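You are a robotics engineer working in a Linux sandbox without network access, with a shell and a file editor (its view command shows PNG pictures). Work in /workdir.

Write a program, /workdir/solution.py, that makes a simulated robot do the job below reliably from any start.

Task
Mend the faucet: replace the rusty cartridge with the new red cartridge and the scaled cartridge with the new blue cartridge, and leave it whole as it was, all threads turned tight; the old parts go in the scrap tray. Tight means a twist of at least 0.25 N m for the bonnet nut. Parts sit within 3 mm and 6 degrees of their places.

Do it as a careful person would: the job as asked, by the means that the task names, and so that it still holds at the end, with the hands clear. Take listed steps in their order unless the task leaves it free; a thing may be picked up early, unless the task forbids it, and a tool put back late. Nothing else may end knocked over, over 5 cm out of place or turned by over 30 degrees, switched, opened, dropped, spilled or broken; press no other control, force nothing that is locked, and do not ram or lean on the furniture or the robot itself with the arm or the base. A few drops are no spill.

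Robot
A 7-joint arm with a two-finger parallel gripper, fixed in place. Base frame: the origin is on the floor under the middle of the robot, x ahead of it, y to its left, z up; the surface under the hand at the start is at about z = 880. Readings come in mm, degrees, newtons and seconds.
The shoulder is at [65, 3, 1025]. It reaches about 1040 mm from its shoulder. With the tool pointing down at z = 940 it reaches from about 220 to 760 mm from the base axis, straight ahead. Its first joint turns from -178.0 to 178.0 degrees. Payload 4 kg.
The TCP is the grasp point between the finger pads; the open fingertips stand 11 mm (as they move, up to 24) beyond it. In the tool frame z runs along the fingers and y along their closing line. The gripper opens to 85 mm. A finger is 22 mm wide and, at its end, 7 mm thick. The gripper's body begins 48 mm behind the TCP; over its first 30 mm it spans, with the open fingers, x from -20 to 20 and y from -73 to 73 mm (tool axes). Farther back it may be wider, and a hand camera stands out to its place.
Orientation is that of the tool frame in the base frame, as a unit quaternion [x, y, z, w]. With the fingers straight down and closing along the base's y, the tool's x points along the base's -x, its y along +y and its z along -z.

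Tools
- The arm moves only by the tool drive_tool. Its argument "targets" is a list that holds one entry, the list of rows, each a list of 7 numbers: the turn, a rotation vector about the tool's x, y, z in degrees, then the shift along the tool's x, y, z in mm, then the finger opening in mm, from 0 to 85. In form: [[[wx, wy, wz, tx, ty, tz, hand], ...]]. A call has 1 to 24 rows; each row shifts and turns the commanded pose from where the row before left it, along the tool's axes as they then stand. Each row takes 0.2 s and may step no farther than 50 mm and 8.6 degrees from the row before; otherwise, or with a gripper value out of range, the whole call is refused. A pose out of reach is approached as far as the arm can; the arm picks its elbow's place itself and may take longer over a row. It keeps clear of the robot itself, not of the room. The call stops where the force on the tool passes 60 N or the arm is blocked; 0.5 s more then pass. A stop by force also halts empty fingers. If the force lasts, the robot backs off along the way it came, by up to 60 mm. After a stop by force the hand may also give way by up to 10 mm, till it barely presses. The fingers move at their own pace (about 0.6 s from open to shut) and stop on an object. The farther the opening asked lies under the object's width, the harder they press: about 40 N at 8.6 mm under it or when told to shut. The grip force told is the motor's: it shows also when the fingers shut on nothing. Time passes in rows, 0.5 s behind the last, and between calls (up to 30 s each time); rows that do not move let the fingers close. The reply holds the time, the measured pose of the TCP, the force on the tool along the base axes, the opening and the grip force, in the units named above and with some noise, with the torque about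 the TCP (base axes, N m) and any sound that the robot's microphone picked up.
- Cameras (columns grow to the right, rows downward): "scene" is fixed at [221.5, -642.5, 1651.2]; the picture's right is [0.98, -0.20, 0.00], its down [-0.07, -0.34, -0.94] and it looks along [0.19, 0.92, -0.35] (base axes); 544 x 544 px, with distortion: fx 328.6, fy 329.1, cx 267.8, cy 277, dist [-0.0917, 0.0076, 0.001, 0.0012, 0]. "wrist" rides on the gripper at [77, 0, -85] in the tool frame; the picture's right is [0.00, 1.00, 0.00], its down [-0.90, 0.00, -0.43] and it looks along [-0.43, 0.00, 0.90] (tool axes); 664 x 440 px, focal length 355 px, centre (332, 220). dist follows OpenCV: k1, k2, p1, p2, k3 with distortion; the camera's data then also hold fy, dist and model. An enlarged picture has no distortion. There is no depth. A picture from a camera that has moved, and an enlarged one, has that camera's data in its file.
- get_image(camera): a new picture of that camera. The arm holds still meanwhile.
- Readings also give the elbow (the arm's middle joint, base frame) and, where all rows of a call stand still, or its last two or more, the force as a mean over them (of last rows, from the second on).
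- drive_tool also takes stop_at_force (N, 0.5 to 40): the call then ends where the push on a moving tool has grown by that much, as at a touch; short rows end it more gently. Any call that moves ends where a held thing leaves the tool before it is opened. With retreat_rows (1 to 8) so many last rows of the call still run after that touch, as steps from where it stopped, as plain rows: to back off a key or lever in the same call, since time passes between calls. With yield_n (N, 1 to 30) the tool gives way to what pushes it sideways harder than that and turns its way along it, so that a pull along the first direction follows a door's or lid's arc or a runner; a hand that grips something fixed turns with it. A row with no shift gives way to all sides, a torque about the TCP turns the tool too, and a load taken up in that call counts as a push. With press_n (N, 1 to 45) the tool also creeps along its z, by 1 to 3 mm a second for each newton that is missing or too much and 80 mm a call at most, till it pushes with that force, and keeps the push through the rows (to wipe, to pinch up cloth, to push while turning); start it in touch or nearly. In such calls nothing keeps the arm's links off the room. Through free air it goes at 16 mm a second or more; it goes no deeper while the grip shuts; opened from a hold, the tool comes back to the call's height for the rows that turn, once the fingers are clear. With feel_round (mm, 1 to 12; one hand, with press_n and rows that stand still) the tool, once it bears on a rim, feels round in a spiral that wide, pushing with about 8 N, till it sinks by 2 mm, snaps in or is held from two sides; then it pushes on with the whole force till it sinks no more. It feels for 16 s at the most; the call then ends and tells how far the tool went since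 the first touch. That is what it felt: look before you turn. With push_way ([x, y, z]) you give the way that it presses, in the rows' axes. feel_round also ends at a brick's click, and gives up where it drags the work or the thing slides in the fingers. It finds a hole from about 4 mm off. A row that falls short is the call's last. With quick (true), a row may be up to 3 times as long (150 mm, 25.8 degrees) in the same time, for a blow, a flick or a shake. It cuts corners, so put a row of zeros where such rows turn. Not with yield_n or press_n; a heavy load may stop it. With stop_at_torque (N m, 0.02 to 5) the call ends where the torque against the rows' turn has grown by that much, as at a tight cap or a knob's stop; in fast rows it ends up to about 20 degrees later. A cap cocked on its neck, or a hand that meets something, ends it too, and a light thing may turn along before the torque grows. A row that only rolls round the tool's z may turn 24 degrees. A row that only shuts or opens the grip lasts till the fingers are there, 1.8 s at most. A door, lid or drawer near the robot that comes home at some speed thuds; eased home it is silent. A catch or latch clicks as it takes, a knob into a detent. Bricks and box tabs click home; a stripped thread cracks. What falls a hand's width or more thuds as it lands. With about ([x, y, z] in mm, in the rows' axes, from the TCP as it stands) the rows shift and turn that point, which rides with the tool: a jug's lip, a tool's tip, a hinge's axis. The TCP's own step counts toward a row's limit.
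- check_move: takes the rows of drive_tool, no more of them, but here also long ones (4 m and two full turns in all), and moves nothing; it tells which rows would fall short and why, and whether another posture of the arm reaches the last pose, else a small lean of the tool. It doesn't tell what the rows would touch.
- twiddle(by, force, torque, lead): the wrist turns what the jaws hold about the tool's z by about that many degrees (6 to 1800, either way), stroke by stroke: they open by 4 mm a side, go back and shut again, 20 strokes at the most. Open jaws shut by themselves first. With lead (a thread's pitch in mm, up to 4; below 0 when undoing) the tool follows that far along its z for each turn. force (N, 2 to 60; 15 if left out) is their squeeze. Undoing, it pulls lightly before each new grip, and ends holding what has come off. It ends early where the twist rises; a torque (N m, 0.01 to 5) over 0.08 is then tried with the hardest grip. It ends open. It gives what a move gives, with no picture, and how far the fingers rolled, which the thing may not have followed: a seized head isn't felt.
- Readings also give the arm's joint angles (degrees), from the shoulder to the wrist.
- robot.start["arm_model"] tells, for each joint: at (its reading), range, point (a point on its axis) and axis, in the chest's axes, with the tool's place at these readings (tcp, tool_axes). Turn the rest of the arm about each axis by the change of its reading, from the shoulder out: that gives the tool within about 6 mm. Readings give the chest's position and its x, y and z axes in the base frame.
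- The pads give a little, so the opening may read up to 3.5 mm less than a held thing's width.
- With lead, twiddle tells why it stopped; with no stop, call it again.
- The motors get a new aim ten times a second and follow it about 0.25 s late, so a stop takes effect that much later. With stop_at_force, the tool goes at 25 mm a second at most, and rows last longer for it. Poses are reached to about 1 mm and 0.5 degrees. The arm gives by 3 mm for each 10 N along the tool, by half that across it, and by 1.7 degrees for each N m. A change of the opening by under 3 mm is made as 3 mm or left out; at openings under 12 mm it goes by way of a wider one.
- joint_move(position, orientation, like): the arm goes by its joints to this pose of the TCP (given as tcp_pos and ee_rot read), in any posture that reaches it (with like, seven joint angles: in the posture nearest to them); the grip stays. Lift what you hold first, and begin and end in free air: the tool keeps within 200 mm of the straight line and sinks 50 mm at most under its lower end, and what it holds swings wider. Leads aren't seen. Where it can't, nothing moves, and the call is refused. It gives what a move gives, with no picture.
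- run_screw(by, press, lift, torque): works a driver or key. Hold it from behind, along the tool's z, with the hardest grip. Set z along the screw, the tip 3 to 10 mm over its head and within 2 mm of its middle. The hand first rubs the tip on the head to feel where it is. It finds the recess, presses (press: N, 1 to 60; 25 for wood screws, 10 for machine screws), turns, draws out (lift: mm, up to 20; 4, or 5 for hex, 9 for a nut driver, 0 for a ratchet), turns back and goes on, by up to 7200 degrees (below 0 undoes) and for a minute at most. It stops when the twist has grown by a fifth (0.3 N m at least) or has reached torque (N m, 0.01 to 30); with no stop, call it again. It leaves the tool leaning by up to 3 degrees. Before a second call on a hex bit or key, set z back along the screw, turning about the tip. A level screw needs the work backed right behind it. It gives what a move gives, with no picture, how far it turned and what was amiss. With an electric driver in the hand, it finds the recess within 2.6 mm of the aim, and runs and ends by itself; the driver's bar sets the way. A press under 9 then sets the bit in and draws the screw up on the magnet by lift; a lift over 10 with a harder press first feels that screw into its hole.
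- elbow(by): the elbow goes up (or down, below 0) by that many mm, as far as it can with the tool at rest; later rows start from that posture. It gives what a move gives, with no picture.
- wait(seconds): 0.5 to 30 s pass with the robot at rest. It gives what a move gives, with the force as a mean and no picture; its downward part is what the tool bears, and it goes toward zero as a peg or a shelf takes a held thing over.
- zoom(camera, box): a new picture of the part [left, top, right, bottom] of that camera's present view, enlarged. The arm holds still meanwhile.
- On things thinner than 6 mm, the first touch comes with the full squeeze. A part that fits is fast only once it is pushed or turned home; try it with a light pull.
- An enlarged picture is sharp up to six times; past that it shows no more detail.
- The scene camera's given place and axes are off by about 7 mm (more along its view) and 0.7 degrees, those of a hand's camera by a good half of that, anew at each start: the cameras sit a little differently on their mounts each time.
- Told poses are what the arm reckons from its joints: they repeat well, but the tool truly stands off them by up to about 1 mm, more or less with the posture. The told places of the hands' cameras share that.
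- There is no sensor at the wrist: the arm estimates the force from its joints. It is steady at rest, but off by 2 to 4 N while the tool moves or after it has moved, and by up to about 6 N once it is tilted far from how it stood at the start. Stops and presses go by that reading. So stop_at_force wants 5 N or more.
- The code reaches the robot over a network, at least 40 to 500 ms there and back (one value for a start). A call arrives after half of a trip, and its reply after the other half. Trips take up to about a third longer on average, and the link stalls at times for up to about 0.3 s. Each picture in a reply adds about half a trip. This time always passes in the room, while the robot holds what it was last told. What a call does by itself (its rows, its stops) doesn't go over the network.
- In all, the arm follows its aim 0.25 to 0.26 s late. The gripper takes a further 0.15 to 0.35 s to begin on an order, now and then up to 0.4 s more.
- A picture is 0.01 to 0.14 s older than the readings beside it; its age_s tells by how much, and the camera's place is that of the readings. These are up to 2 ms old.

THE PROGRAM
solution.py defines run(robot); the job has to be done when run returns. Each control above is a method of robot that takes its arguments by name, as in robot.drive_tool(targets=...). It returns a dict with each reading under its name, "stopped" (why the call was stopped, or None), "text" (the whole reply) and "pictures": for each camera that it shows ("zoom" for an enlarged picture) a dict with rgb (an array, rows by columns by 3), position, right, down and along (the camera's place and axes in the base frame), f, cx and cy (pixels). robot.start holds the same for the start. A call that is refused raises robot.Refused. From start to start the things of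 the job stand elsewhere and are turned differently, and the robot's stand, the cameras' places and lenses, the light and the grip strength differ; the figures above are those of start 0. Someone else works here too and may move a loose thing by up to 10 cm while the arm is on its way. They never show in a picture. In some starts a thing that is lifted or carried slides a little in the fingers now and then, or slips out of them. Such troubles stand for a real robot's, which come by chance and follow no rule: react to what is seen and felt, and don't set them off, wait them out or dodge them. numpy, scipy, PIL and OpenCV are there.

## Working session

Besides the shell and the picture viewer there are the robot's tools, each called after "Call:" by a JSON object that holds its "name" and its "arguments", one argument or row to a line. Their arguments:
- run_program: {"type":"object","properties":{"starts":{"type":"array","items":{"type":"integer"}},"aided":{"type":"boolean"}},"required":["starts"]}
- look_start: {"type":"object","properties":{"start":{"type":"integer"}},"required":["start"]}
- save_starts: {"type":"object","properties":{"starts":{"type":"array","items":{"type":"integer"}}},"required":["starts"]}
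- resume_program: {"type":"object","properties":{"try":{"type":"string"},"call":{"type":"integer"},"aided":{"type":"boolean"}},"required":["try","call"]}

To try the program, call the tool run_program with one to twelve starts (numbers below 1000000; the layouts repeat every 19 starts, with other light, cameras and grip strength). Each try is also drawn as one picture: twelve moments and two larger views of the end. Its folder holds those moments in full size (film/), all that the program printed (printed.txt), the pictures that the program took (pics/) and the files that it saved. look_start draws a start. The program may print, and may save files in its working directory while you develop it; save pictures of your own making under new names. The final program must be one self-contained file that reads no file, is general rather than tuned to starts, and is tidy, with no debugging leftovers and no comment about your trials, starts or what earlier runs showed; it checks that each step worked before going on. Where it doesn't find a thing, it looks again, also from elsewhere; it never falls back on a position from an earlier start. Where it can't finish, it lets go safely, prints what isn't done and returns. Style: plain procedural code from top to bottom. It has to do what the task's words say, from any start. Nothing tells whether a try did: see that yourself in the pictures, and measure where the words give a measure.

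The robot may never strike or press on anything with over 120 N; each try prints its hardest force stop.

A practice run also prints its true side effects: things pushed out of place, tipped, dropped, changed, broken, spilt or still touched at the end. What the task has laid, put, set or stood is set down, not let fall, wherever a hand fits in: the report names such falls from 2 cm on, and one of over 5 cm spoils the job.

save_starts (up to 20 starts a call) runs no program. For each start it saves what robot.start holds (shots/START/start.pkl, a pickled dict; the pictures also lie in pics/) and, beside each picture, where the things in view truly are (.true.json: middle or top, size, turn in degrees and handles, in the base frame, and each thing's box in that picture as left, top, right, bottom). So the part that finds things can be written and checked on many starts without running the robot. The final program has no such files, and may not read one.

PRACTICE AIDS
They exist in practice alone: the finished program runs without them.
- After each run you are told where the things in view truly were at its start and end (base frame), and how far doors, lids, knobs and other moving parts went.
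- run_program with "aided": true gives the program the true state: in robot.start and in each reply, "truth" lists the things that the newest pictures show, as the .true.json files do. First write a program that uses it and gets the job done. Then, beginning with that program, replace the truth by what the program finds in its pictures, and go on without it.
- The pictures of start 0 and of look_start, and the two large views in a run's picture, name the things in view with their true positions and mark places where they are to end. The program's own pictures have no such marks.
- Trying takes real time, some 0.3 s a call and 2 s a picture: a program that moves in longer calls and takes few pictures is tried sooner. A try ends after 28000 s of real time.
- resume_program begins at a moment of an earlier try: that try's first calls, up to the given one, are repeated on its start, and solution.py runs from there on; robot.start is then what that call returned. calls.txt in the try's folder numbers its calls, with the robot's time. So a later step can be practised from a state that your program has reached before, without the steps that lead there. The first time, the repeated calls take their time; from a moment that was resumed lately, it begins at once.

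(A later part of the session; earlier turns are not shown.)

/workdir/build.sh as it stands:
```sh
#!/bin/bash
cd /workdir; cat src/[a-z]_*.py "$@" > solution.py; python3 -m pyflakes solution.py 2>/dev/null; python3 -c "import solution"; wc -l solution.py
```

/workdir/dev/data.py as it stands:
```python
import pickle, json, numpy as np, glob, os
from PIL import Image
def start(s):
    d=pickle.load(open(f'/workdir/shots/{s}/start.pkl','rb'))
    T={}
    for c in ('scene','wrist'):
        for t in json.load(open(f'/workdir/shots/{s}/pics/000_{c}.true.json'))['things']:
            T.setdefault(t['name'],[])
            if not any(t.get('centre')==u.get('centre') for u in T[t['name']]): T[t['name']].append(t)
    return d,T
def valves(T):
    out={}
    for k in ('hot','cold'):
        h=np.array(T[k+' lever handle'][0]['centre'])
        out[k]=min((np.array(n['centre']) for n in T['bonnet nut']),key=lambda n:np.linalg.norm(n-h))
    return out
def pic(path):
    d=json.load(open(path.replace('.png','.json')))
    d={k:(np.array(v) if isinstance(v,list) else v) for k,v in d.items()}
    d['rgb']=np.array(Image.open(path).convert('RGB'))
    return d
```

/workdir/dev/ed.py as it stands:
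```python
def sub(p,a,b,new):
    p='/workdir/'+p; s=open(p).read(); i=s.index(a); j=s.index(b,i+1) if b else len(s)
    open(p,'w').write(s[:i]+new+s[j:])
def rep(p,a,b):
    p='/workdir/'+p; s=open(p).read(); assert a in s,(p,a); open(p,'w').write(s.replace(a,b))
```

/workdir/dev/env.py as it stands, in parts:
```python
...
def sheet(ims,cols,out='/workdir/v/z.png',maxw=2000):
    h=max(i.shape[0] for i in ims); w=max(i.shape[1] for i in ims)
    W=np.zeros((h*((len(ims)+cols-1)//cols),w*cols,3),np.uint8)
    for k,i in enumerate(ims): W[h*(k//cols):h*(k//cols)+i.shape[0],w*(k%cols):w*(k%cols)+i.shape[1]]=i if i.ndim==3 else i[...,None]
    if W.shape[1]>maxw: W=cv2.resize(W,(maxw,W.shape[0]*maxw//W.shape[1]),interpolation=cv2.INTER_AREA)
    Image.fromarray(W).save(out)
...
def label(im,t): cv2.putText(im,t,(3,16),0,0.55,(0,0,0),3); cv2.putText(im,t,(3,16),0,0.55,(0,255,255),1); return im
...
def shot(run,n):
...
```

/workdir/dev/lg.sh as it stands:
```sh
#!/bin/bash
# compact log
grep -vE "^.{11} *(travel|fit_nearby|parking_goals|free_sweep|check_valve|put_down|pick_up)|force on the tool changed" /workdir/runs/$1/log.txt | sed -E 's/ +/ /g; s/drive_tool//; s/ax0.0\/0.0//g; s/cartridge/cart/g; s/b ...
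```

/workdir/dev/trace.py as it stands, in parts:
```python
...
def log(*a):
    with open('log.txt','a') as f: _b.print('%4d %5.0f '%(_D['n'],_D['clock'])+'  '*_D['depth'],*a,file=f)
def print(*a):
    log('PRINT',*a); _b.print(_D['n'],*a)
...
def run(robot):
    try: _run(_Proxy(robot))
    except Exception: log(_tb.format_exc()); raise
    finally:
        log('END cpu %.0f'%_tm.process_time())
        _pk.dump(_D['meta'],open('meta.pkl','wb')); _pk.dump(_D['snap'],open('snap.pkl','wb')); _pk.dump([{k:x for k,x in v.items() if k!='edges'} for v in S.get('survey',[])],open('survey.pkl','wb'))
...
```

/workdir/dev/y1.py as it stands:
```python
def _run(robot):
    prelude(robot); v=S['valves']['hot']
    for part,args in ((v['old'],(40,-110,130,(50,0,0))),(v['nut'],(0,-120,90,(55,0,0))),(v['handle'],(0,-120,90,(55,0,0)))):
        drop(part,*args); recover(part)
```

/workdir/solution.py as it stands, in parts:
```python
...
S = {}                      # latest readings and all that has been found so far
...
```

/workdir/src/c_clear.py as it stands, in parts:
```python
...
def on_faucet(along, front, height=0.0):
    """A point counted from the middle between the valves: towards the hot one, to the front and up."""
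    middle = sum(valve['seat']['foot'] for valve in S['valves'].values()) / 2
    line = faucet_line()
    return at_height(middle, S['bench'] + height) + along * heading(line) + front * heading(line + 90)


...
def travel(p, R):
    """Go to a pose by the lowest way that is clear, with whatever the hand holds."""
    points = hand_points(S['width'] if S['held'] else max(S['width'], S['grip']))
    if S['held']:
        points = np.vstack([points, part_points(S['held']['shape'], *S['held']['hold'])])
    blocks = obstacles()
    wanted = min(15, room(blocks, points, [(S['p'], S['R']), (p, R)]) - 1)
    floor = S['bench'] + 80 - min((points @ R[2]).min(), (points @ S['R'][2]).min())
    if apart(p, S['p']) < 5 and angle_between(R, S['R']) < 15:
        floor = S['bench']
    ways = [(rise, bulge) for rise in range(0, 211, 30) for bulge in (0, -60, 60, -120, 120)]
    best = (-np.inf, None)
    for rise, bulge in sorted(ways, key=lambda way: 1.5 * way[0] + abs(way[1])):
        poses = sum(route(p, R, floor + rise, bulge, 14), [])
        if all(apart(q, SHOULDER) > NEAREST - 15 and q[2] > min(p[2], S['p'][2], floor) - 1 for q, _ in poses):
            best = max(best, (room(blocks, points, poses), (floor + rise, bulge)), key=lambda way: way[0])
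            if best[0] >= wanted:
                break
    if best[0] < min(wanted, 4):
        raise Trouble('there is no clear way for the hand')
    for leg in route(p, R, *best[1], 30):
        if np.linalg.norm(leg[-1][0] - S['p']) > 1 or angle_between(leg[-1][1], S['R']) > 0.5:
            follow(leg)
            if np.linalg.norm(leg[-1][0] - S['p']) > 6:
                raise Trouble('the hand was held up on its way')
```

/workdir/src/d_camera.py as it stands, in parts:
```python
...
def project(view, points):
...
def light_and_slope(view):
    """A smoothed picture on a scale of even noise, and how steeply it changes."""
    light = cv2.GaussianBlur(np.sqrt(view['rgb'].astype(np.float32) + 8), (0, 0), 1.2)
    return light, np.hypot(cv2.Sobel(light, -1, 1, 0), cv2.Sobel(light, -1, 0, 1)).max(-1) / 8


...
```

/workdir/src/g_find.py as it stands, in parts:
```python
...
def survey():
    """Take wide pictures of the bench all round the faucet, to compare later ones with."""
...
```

```bash
cd /workdir; python3 - <<'E'
exec(open('dev/ed.py').read())
rep('src/c_clear.py',"*S['held']['hold']","*S['held']['grasp']['hold']")
rep('dev/trace.py',"log(_tb.format_exc()); raise","log(_tb.format_exc()); _b.print('CRASH',_tb.format_exc()[-300:])")
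E
grep -n "'hold'" src/*.py | grep -v grasp; ./build.sh dev/trace.py dev/y0.py dev/y1.py; python3 -m pyflakes solution.py
```

```text
src/h_carry.py:89:            yield cost, {'p': p, 'R': R, 'hold': ((foot - p) @ R, R.T @ axes), 'stance': stance, 'width': width,
1701 solution.py
python3.13: No module named pyflakes
```

Call:
{"name": "run_program", "arguments": {
  "starts": [14,10],
  "aided": true
}}

```text
start 14: the program ran to its end; ended at 709 s after 421 calls; force stops 0; side effects: none; picture: runs/030_start14/film.png
truly, at the start (base frame, mm): red cartridge middle [263.0, 40.0, 915.0], turned -134.0 degrees; blue cartridge middle [184.0, 298.0, 915.0], turned -22.0 degrees; bonnet nut middle [532.0, 175.0, 970.0], turned -180.0 degrees; hot lever handle middle [553.0, 175.0, 1009.0], turned -180.0 degrees; bonnet nut middle [328.0, 175.0, 970.0], turned -180.0 degrees; cold lever handle middle [307.0, 175.0, 1009.0], turned -180.0 degrees; faucet scrap top [654.0, 165.0, 884.0], turned 177.0 degrees; faucet stand middle [430.0, 190.0, 985.0], turned -180.0 degrees; scrap tray middle [654.0, 165.0, 895.0], turned 177.0 degrees; copper pipe piece middle [377.0, -100.0, 887.0], turned 94.0 degrees; drain drawer middle [554.0, 176.0, 761.0], slid to 0.0 (shut 0.0, open 344.0)
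truly, at the end (base frame, mm): red cartridge middle [263.0, 40.0, 915.0], turned -134.0 degrees; blue cartridge middle [184.0, 298.0, 915.0], turned -22.0 degrees; bonnet nut middle [450.0, 55.0, 893.0], turned -174.0 degrees; hot lever handle middle [545.0, 70.0, 894.0], turned -135.0 degrees; bonnet nut middle [328.0, 175.0, 970.0], turned -180.0 degrees; cold lever handle middle [307.0, 175.0, 1009.0], turned 180.0 degrees; rusty cartridge middle [475.0, 112.0, 910.0], turned 174.0 degrees; faucet scrap top [654.0, 165.0, 884.0], turned 177.0 degrees; faucet stand middle [430.0, 190.0, 985.0], turned 180.0 degrees; scrap tray middle [654.0, 165.0, 895.0], turned 177.0 degrees; copper pipe piece middle [377.0, -100.0, 887.0], turned 94.0 degrees; tool battery middle [545.0, -125.0, 910.0], turned -17.0 degrees; copper pipe piece middle [308.0, -120.0, 887.0], turned 83.0 degrees; copper coupling middle [746.0, -25.0, 896.0], turned 25.0 degrees; tool battery middle [670.0, -150.0, 910.0], turned 9.0 degrees
truly, parts that move: drain drawer slides from 0 (shut) to 344 (open) mm: 0 at the start, 0 to 0 on the way, 0 at the end
252 Trying again: the hand has no room to take the rusty cartridge.
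290 Trying again: the hand has no room to take the rusty cartridge.
302 Trying again: the hand has no room to take the rusty cartridge.
311 Trying again: the hand has no room to take the rusty cartridge.
349 Trying again: the hand has no room to take the rusty cartridge.
361 Trying again: the hand has no room to take the rusty cartridge.
372 Trying again: the hand has no room to take the rusty cartridge.
382 Trying again: the hand has no room to take the rusty cartridge.
421 Trying again: the hand has no room to take the rusty cartridge.
CRASH iddle_of(part))):
                                                                     ~~~~~~~~^^^^^^^^^^^^^^^^^^^^^^^
  File "solution.py", line 1695, in identify
    if _cnt[0]>_LIM[0]: raise RuntimeError('dev limit')
                        ^^^^^^^^^^^^^^^^^^^^^^^^^^^^^^^
RuntimeError: dev limit

start 10: the program ran to its end; ended at 971 s after 513 calls; force stops 0; side effects: none; picture: runs/030_start10/film.png
truly, at the start (base frame, mm): red cartridge middle [450.0, 42.0, 915.0], turned 140.0 degrees; blue cartridge middle [319.0, -24.0, 915.0], turned 23.0 degrees; bonnet nut middle [535.0, -217.0, 970.0], turned 135.0 degrees; hot lever handle middle [550.0, -232.0, 1009.0], turned 135.0 degrees; bonnet nut middle [391.0, -73.0, 970.0], turned 135.0 degrees; cold lever handle middle [376.0, -58.0, 1009.0], turned 135.0 degrees; faucet scrap top [663.0, -306.0, 884.0], turned 114.0 degrees; faucet stand middle [474.0, -134.0, 985.0], turned 135.0 degrees; copper pipe piece middle [231.0, -302.0, 887.0], turned 49.0 degrees
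truly, at the end (base frame, mm): red cartridge middle [450.0, 42.0, 915.0], turned 140.0 degrees; blue cartridge middle [319.0, -24.0, 915.0], turned 23.0 degrees; bonnet nut middle [389.0, -249.0, 893.0], turned 144.0 degrees; hot lever handle middle [444.0, -321.0, 894.0], turned 75.0 degrees; bonnet nut middle [391.0, -73.0, 970.0], turned 135.0 degrees; cold lever handle middle [376.0, -58.0, 1009.0], turned 135.0 degrees; rusty cartridge middle [367.0, -361.0, 896.0], turned -45.0 degrees; faucet scrap top [663.0, -306.0, 884.0], turned 114.0 degrees; tool battery middle [316.0, -447.0, 910.0], turned -53.0 degrees; copper pipe piece middle [231.0, -302.0, 887.0], turned 49.0 degrees; tool battery middle [403.0, -544.0, 910.0], turned -36.0 degrees; copper pipe piece middle [168.0, -267.0, 887.0], turned 38.0 degrees; copper coupling middle [546.0, -509.0, 896.0], turned -20.0 degrees; faucet stand middle [474.0, -134.0, 985.0], turned 135.0 degrees; thirty amp fuse middle [495.0, -625.0, 887.0], turned -13.0 degrees; scrap tray middle [663.0, -306.0, 895.0], turned 114.0 degrees
truly, parts that move: drain drawer slides from 0 (shut) to 344 (open) mm: 0 at the start, 0 to 0 on the way, 0 at the end; tape drawer slides from 0 (shut) to 344 (open) mm: 0 at the start, 0 to 0 on the way, 0 at the end
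269 Trying again: the fingers met something on their way round the rusty cartridge.
295 Trying again: the fingers met something on their way round the rusty cartridge.
318 Trying again: the fingers met something on their way round the rusty cartridge.
339 Trying again: the fingers met something on their way round the rusty cartridge.
360 Trying again: the fingers met something on their way round the rusty cartridge.
382 Trying again: the fingers met something on their way round the rusty cartridge.
403 Trying again: the fingers met something on their way round the rusty cartridge.
424 Trying again: the fingers met something on their way round the rusty cartridge.
447 Trying again: the fingers met something on their way round the rusty cartridge.
470 Trying again: the fingers met something on their way round the rusty cartridge.
489 Trying again: the fingers met something on their way round the rusty cartridge.
513 Trying again: the fingers met something on their way round the rusty cartridge.
CRASH )
         ~~~~~^^^^^^^^^^^^
  File "solution.py", line 1629, in g
    try: r=f(*a,**k)
           ~^^^^^^^^
  File "solution.py", line 1453, in bring
    raise Trouble(f"the {part['name']} could not be brought to its place")
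<run_path>.Trouble: the rusty cartridge could not be brought to its place
```

```bash
cd /workdir; for r in 030_start14 030_start10; do bash dev/lg.sh $r 230 | sed -n '/DROPPED/,$p' | grep -v "multi" | head -34; echo; done
```

```text
 222 339 DROPPED rusty cart [ 470.1 63.8 1009.9]
 222 339 bring rusty cart bench
 222 339 search rusty cart
 239 361 changed_spots rusty cart -> [5] 1.14[475. 100. 898.] 0.24[-20. 45. 898.] 0.22[370. 180. 956.] 0.18[330. 135. 898.] 0.16[-15. -70. 898.] 
 249 382 fit_anyhow ({} {} {}) {} [474.59 99.73 897.75] [879.75 883.75] -> (0.62 [472.67 85.29 887.68] ax82.6/48.9) mid [473.96 111.27 910.34] z [0.04 0.75 0.66] x [ 0.09 0.65 -0.75] cpu4.7
 249 382 collar_colour ({} {} {}) [472.67 85.29 887.68] ax82.6/48.9 -> None 
 249 382 identify rusty cart [474.59 99.73 897.75] -> True astray T[475.0, 112.0, 910.0] yaw174.0 tilt49 z[875.0, 945.0] cpu5.1
 252 394 best_grasp rusty cart bench [288] False -> None None 
 252 394 best_grasp rusty cart bench [288] True -> None None 
 252 394 PRINT Trying again: the hand has no room to take the rusty cart.
 260 404 fit_anyhow ({} {} {}) {} [473.96 111.27 910.34] [879.75 883.75] -> (0.24 [474.35 81.12 887.33] ax90.5/57.2) mid [472. 110.03 906.01] z [-0.07 0.84 0.54] x [-0.01 0.54 -0.84] cpu4.6
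 260 404 identify rusty cart [473.96 111.27 910.34] -> False lost T[475.0, 112.0, 910.0] yaw174.0 tilt49 z[875.0, 945.0] cpu4.7
 260 404 search rusty cart
 278 434 changed_spots rusty cart -> ((1.1233339 [474.59 94.73 897.75])) 1.12[475. 95. 898.] 
 288 453 fit_anyhow ({} {} {}) {} [474.59 94.73 897.75] [879.75 883.75] -> (0.62 [472.88 85.16 887.84] ax103.1/48.8) mid [474.14 111.1 910.54] z [0.04 0.75 0.66] x [-0.15 0.66 -0.74] cpu5.0
 288 453 collar_colour ({} {} {}) [472.88 85.16 887.84] ax103.1/48.8 -> None 
 288 453 identify rusty cart [474.59 94.73 897.75] -> True astray T[475.0, 112.0, 910.0] yaw174.0 tilt49 z[875.0, 945.0] cpu5.3
 290 464 best_grasp rusty cart bench [288] False -> None None 
 290 464 best_grasp rusty cart bench [288] True -> None None 
 290 464 PRINT Trying again: the hand has no room to take the rusty cart.
 298 475 fit_anyhow ({} {} {}) {} [474.14 111.1 910.54] [879.75 883.75] -> (0.66 [472.87 85.6 887.57] ax90.6/48.5) mid [474.12 111.42 910.42] z [0.04 0.75 0.66] x [-0.01 0.66 -0.75] cpu4.8
 298 475 collar_colour ({} {} {}) [472.87 85.6 887.57] ax90.6/48.5 -> None 
 298 475 identify rusty cart [474.14 111.1 910.54] -> True astray T[475.0, 112.0, 910.0] yaw174.0 tilt49 z[875.0, 945.0] cpu5.0
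 302 487 best_grasp rusty cart bench [288] False -> None None 
 302 487 best_grasp rusty cart bench [288] True -> None None 
 302 487 PRINT Trying again: the hand has no room to take the rusty cart.
 308 496 fit_anyhow ({} {} {}) {} [474.12 111.42 910.42] [879.75 883.75] -> (0.65 [472.64 85.37 887.51] ax89.3/48.8) mid [473.98 111.29 910.23] z [0.04 0.75 0.66] x [ 0.01 0.66 -0.75] cpu5.0
 308 496 collar_colour ({} {} {}) [472.64 85.37 887.51] ax89.3/48.8 -> None 
 308 496 identify rusty cart [474.12 111.42 910.42] -> True astray T[475.0, 112.0, 910.0] yaw174.0 tilt49 z[875.0, 945.0] cpu5.1
 311 507 best_grasp rusty cart bench [288] False -> None None 
 311 507 best_grasp rusty cart bench [288] True -> None None 
 311 507 PRINT Trying again: the hand has no room to take the rusty cart.
 319 518 fit_anyhow ({} {} {}) {} [473.98 111.29 910.23] [879.75 883.75] -> (0.24 [471.13 81.8 883.14] ax106.8/64.2) mid [465.75 112.38 898.17] z [-0.16 0.89 0.44] x [-0.13 0.42 -0.9 ] cpu4.5
 319 518 identify rusty cart [473.98 111.29 910.23] -> False lost T[475.0, 112.0, 910.0] yaw174.0 tilt49 z[875.0, 945.0] cpu4.7

 228 406 DROPPED rusty cart [ 414.3 -250.3 1009.1]
 228 406 bring rusty cart bench
 228 406 search rusty cart
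 246 436 changed_spots rusty cart -> ((1.3279352 [ 383.69 -349.35 897.5 ]) (0.30532607 [ 493.69 -264.35 897.5 ]) (0.23155816 [ 378.69 -269.35 897.5 ])) 1.33[ 384. -349. 898.] 0.31[ 494. -264. 898.] 0.23[ 379. -269. 898.] 
 254 454 fit_anyhow ({} {} {}) {} [ 383.69 -349.35 897.5 ] [879.5 883.5] -> (0.57 [ 391.96 -336.79 890.41] ax-135.5/80.4) mid [ 369.01 -361.9 896.14] z [-0.67 -0.73 0.17] x [-0.12 -0.12 -0.99] cpu4.9
 254 454 collar_colour ({} {} {}) [ 391.96 -336.79 890.41] ax-135.5/80.4 -> None 
 254 454 identify rusty cart [ 383.69 -349.35 897.5 ] -> True astray T[368.0, -362.0, 896.0] yaw-39.0 tilt80 z[872.0, 921.0] cpu5.1
 258 468 best_grasp rusty cart bench [288] False -> {} p [ 351.05 -381.56 906.15] z [ 0.4 0.43 -0.81] yaw 48 w 9.6 
 261 472 sight rusty cart 6 -> ([ 391.93 -336.81 890.41] ax-135.5/80.4) T[368.0, -362.0, 896.0] yaw-39.0 tilt80 z[872.0, 921.0] 
 268 483 feel_to [ 351.05 -381.56 906.15] ax47.6/36.0 -> False at [ 351.7 -381.4 946.6] F [ 1.3 -1. -2.8] 
 269 484 !! pick_up Trouble('the fingers met something on their way round the rusty cart')
 269 484 PRINT Trying again: the fingers met something on their way round the rusty cart.
 278 502 fit_anyhow ({} {} {}) {} [ 369.01 -361.9 896.14] [879.5 883.5] -> (0.59 [ 392.2 -337.02 890.46] ax-120.2/80.2) mid [ 368.72 -361.61 896.31] z [-0.68 -0.71 0.17] x [-0.09 -0.15 -0.98] cpu4.6
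 278 502 collar_colour ({} {} {}) [ 392.2 -337.02 890.46] ax-120.2/80.2 -> None 
 278 502 identify rusty cart [ 369.01 -361.9 896.14] -> True astray T[368.0, -362.0, 896.0] yaw-40.0 tilt80 z[872.0, 921.0] cpu4.8
 281 512 best_grasp rusty cart bench [288] False -> {} p [ 350.34 -380.85 906.22] z [ 0.41 0.43 -0.81] yaw -134 w 9.6 
 285 521 sight rusty cart 6 -> ([ 392.65 -337.15 890.46] ax-120.2/80.2) T[368.0, -362.0, 896.0] yaw-40.0 tilt80 z[872.0, 921.0] 
 294 535 feel_to [ 350.34 -380.85 906.22] ax-133.7/36.0 -> False at [ 351.4 -380.5 942.9] F [0.3 0.1 0.8] 
 295 536 !! pick_up Trouble('the fingers met something on their way round the rusty cart')
 295 536 PRINT Trying again: the fingers met something on their way round the rusty cart.
 302 549 fit_anyhow ({} {} {}) {} [ 368.72 -361.61 896.31] [879.5 883.5] -> (0.57 [ 392.79 -337.56 890.36] ax-139.7/80.2) mid [ 368.59 -361.44 896.22] z [-0.7 -0.69 0.17] x [-0.13 -0.11 -0.99] cpu5.0
 302 549 collar_colour ({} {} {}) [ 392.79 -337.56 890.36] ax-139.7/80.2 -> None 
 302 549 identify rusty cart [ 368.72 -361.61 896.31] -> True astray T[368.0, -362.0, 896.0] yaw-42.0 tilt80 z[872.0, 921.0] cpu5.2
 305 558 best_grasp rusty cart bench [288] False -> {} p [ 349.66 -380.13 906.11] z [ 0.42 0.41 -0.81] yaw 45 w 9.6 
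 308 562 sight rusty cart 6 -> ([ 392.86 -337.45 890.36] ax-139.7/80.2) T[368.0, -362.0, 896.0] yaw-42.0 tilt80 z[872.0, 921.0] 
 317 576 feel_to [ 349.66 -380.13 906.11] ax44.6/36.0 -> False at [ 350.2 -379.8 938.6] F [ 0.2 -0.3 -1.3] 
 318 577 !! pick_up Trouble('the fingers met something on their way round the rusty cart')
 318 577 PRINT Trying again: the fingers met something on their way round the rusty cart.
 326 594 fit_anyhow ({} {} {}) {} [ 368.59 -361.44 896.22] [879.5 883.5] -> (0.61 [ 393.21 -337.69 890.48] ax-119.9/80.3) mid [ 368.33 -360.88 896.27] z [-0.72 -0.67 0.17] x [-0.09 -0.15 -0.98] cpu4.6
 326 594 collar_colour ({} {} {}) [ 393.21 -337.69 890.48] ax-119.9/80.3 -> None 
 326 594 identify rusty cart [ 368.59 -361.44 896.22] -> True astray T[367.0, -361.0, 896.0] yaw-44.0 tilt80 z[872.0, 921.0] cpu4.8
 329 604 best_grasp rusty cart bench [288] False -> {} p [ 348.86 -379.02 906.24] z [ 0.43 0.4 -0.81] yaw -137 w 9.6 
 333 614 sight rusty cart 6 -> ([ 393.52 -338.19 890.48] ax-119.9/80.3) T[367.0, -361.0, 896.0] yaw-44.0 tilt80 z[872.0, 921.0] 
 338 622 feel_to [ 348.86 -379.02 906.24] ax-137.0/36.0 -> False at [ 348.9 -378.9 937.3] F [ 0. -1.8 -1.9] 
```

```bash
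cd /workdir; cat > dev/g2.py <<'E'
exec(open('/workdir/dev/env.py').read())
ims=[]
for run,lo,hi in eval(sys.argv[1]):
    M=pickle.load(open(f'/workdir/runs/{run}/meta.pkl','rb'))
    for n in M:
        if lo<=n<=hi:
            v,m=shot(run,n); ims.append(label(v['rgb'].copy(),f'{run} {n}'))
sheet(ims,int(sys.argv[2]) if len(sys.argv)>2 else 4,maxw=int(sys.argv[3]) if len(sys.argv)>3 else 1800)
E
python3 dev/g2.py "[('030_start14',241,252),('030_start10',248,258)]"
```

```text
(no output)
```

View /workdir/v/z.png

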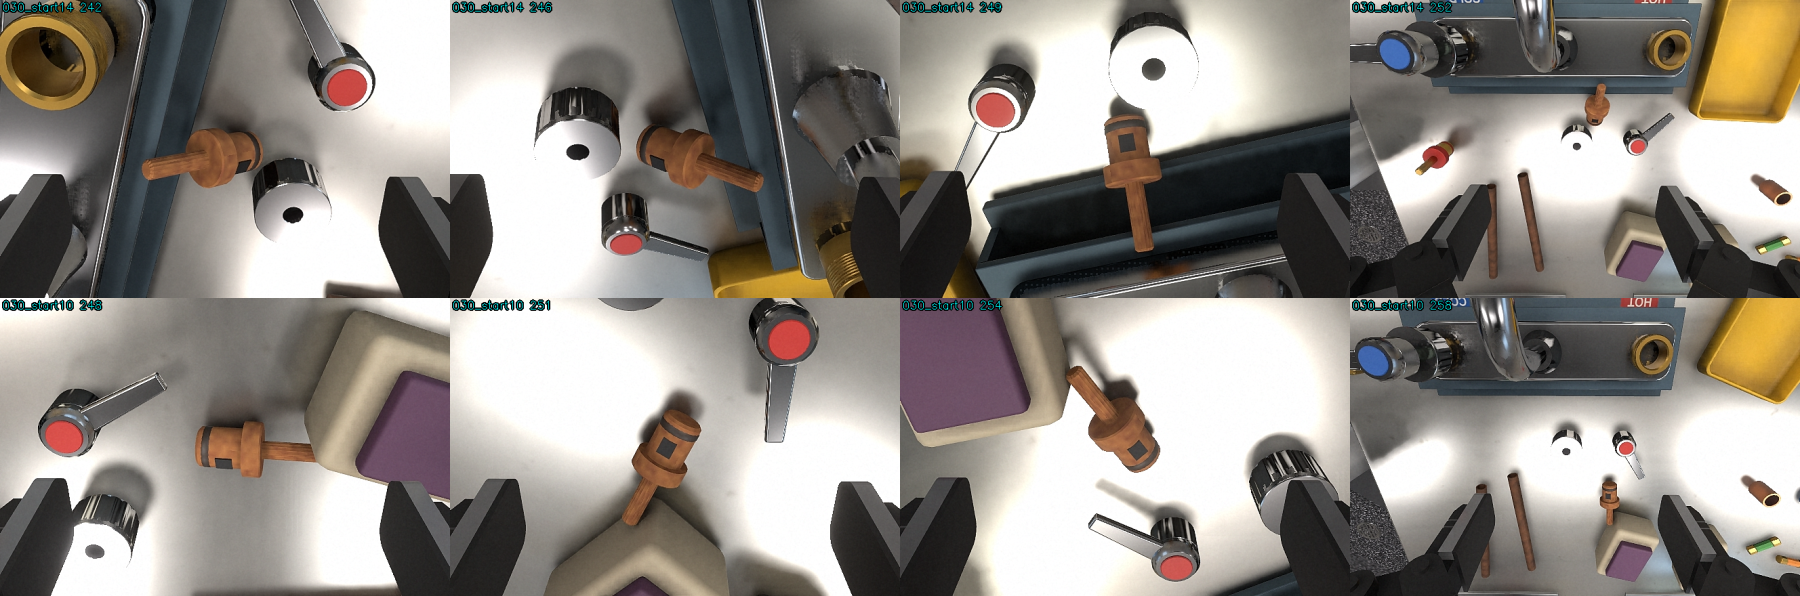

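```bash
cd /workdir; cat > dev/g3.py <<'E'
exec(open('/workdir/dev/env.py').read())
ims=[]
for n in (242,246,249,252):
    v,m=shot('030_start14',n)
    S['valves']={s:{'seat':[q for q in S['parts'] if q['name']==s+' valve'][0]} for s in('hot','cold')}
    im=cv2.resize(v['rgb'],None,fx=1.5,fy=1.5); im=(255*(im/255.)**0.6).astype(np.uint8)
    for h,(a,f),col in ((6,(140,50),(0,255,0)),(46,(140,40),(255,0,255)),(64,(128,28),(255,255,0))):
        pts=np.vstack([np.linspace(on_faucet(*c0,h),on_faucet(*c1,h),120) for c0,c1 in (((a,f),(a,-f)),((a,-f),(-a,-f)),((-a,-f),(-a,f)),((-a,f),(a,f)))])
        for u in project(v,pts): cv2.circle(im,(int(u[0]*1.5),int(u[1]*1.5)),1,col,-1)
    ims.append(im)
sheet(ims,2)
E
python3 dev/g3.py; cp v/z.png v/y.png; cat > dev/g4.py <<'E'
exec(open('/workdir/dev/env.py').read())
def bare2(view):
    light, slope = light_and_slope(view)
    _, patches, stats, _ = cv2.connectedComponentsWithStats((slope > 0.28).astype(np.uint8))
    rough = ((patches > 0) & (stats[patches, cv2.CC_STAT_AREA] > 60)) | (light.max(-1) < 7.5)
    hue = light / light.mean(-1, keepdims=True)
    unclipped = light.max(-1) < 15.6
    rough |= unclipped & (np.linalg.norm(hue - np.median(hue[~rough & unclipped & (light.min(-1) > 10)], 0), axis=-1) > 0.06)
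    _, patches, stats, _ = cv2.connectedComponentsWithStats(cv2.erode((~rough).astype(np.uint8), np.ones((5, 5))))
    return ((patches > 0) & (stats[patches, cv2.CC_STAT_AREA] > 4000)).astype(np.float32)
ims=[]
for run in ('028_start9','028_start11','028_start12','028_start13','028_start15','028_start16','028_start17','028_start18'):
    sv=pickle.load(open(f'/workdir/runs/{run}/survey.pkl','rb'))
    for k in (1,2):
        v=sv[k][1]; b=bare2(v); im=v['rgb'].copy(); im[b<.5]=(im[b<.5]*0.6+np.array([255,0,255])*0.4).astype(np.uint8); ims.append(im)
sheet(ims,4)
E
python3 dev/g4.py
```

```text
(no output)
```

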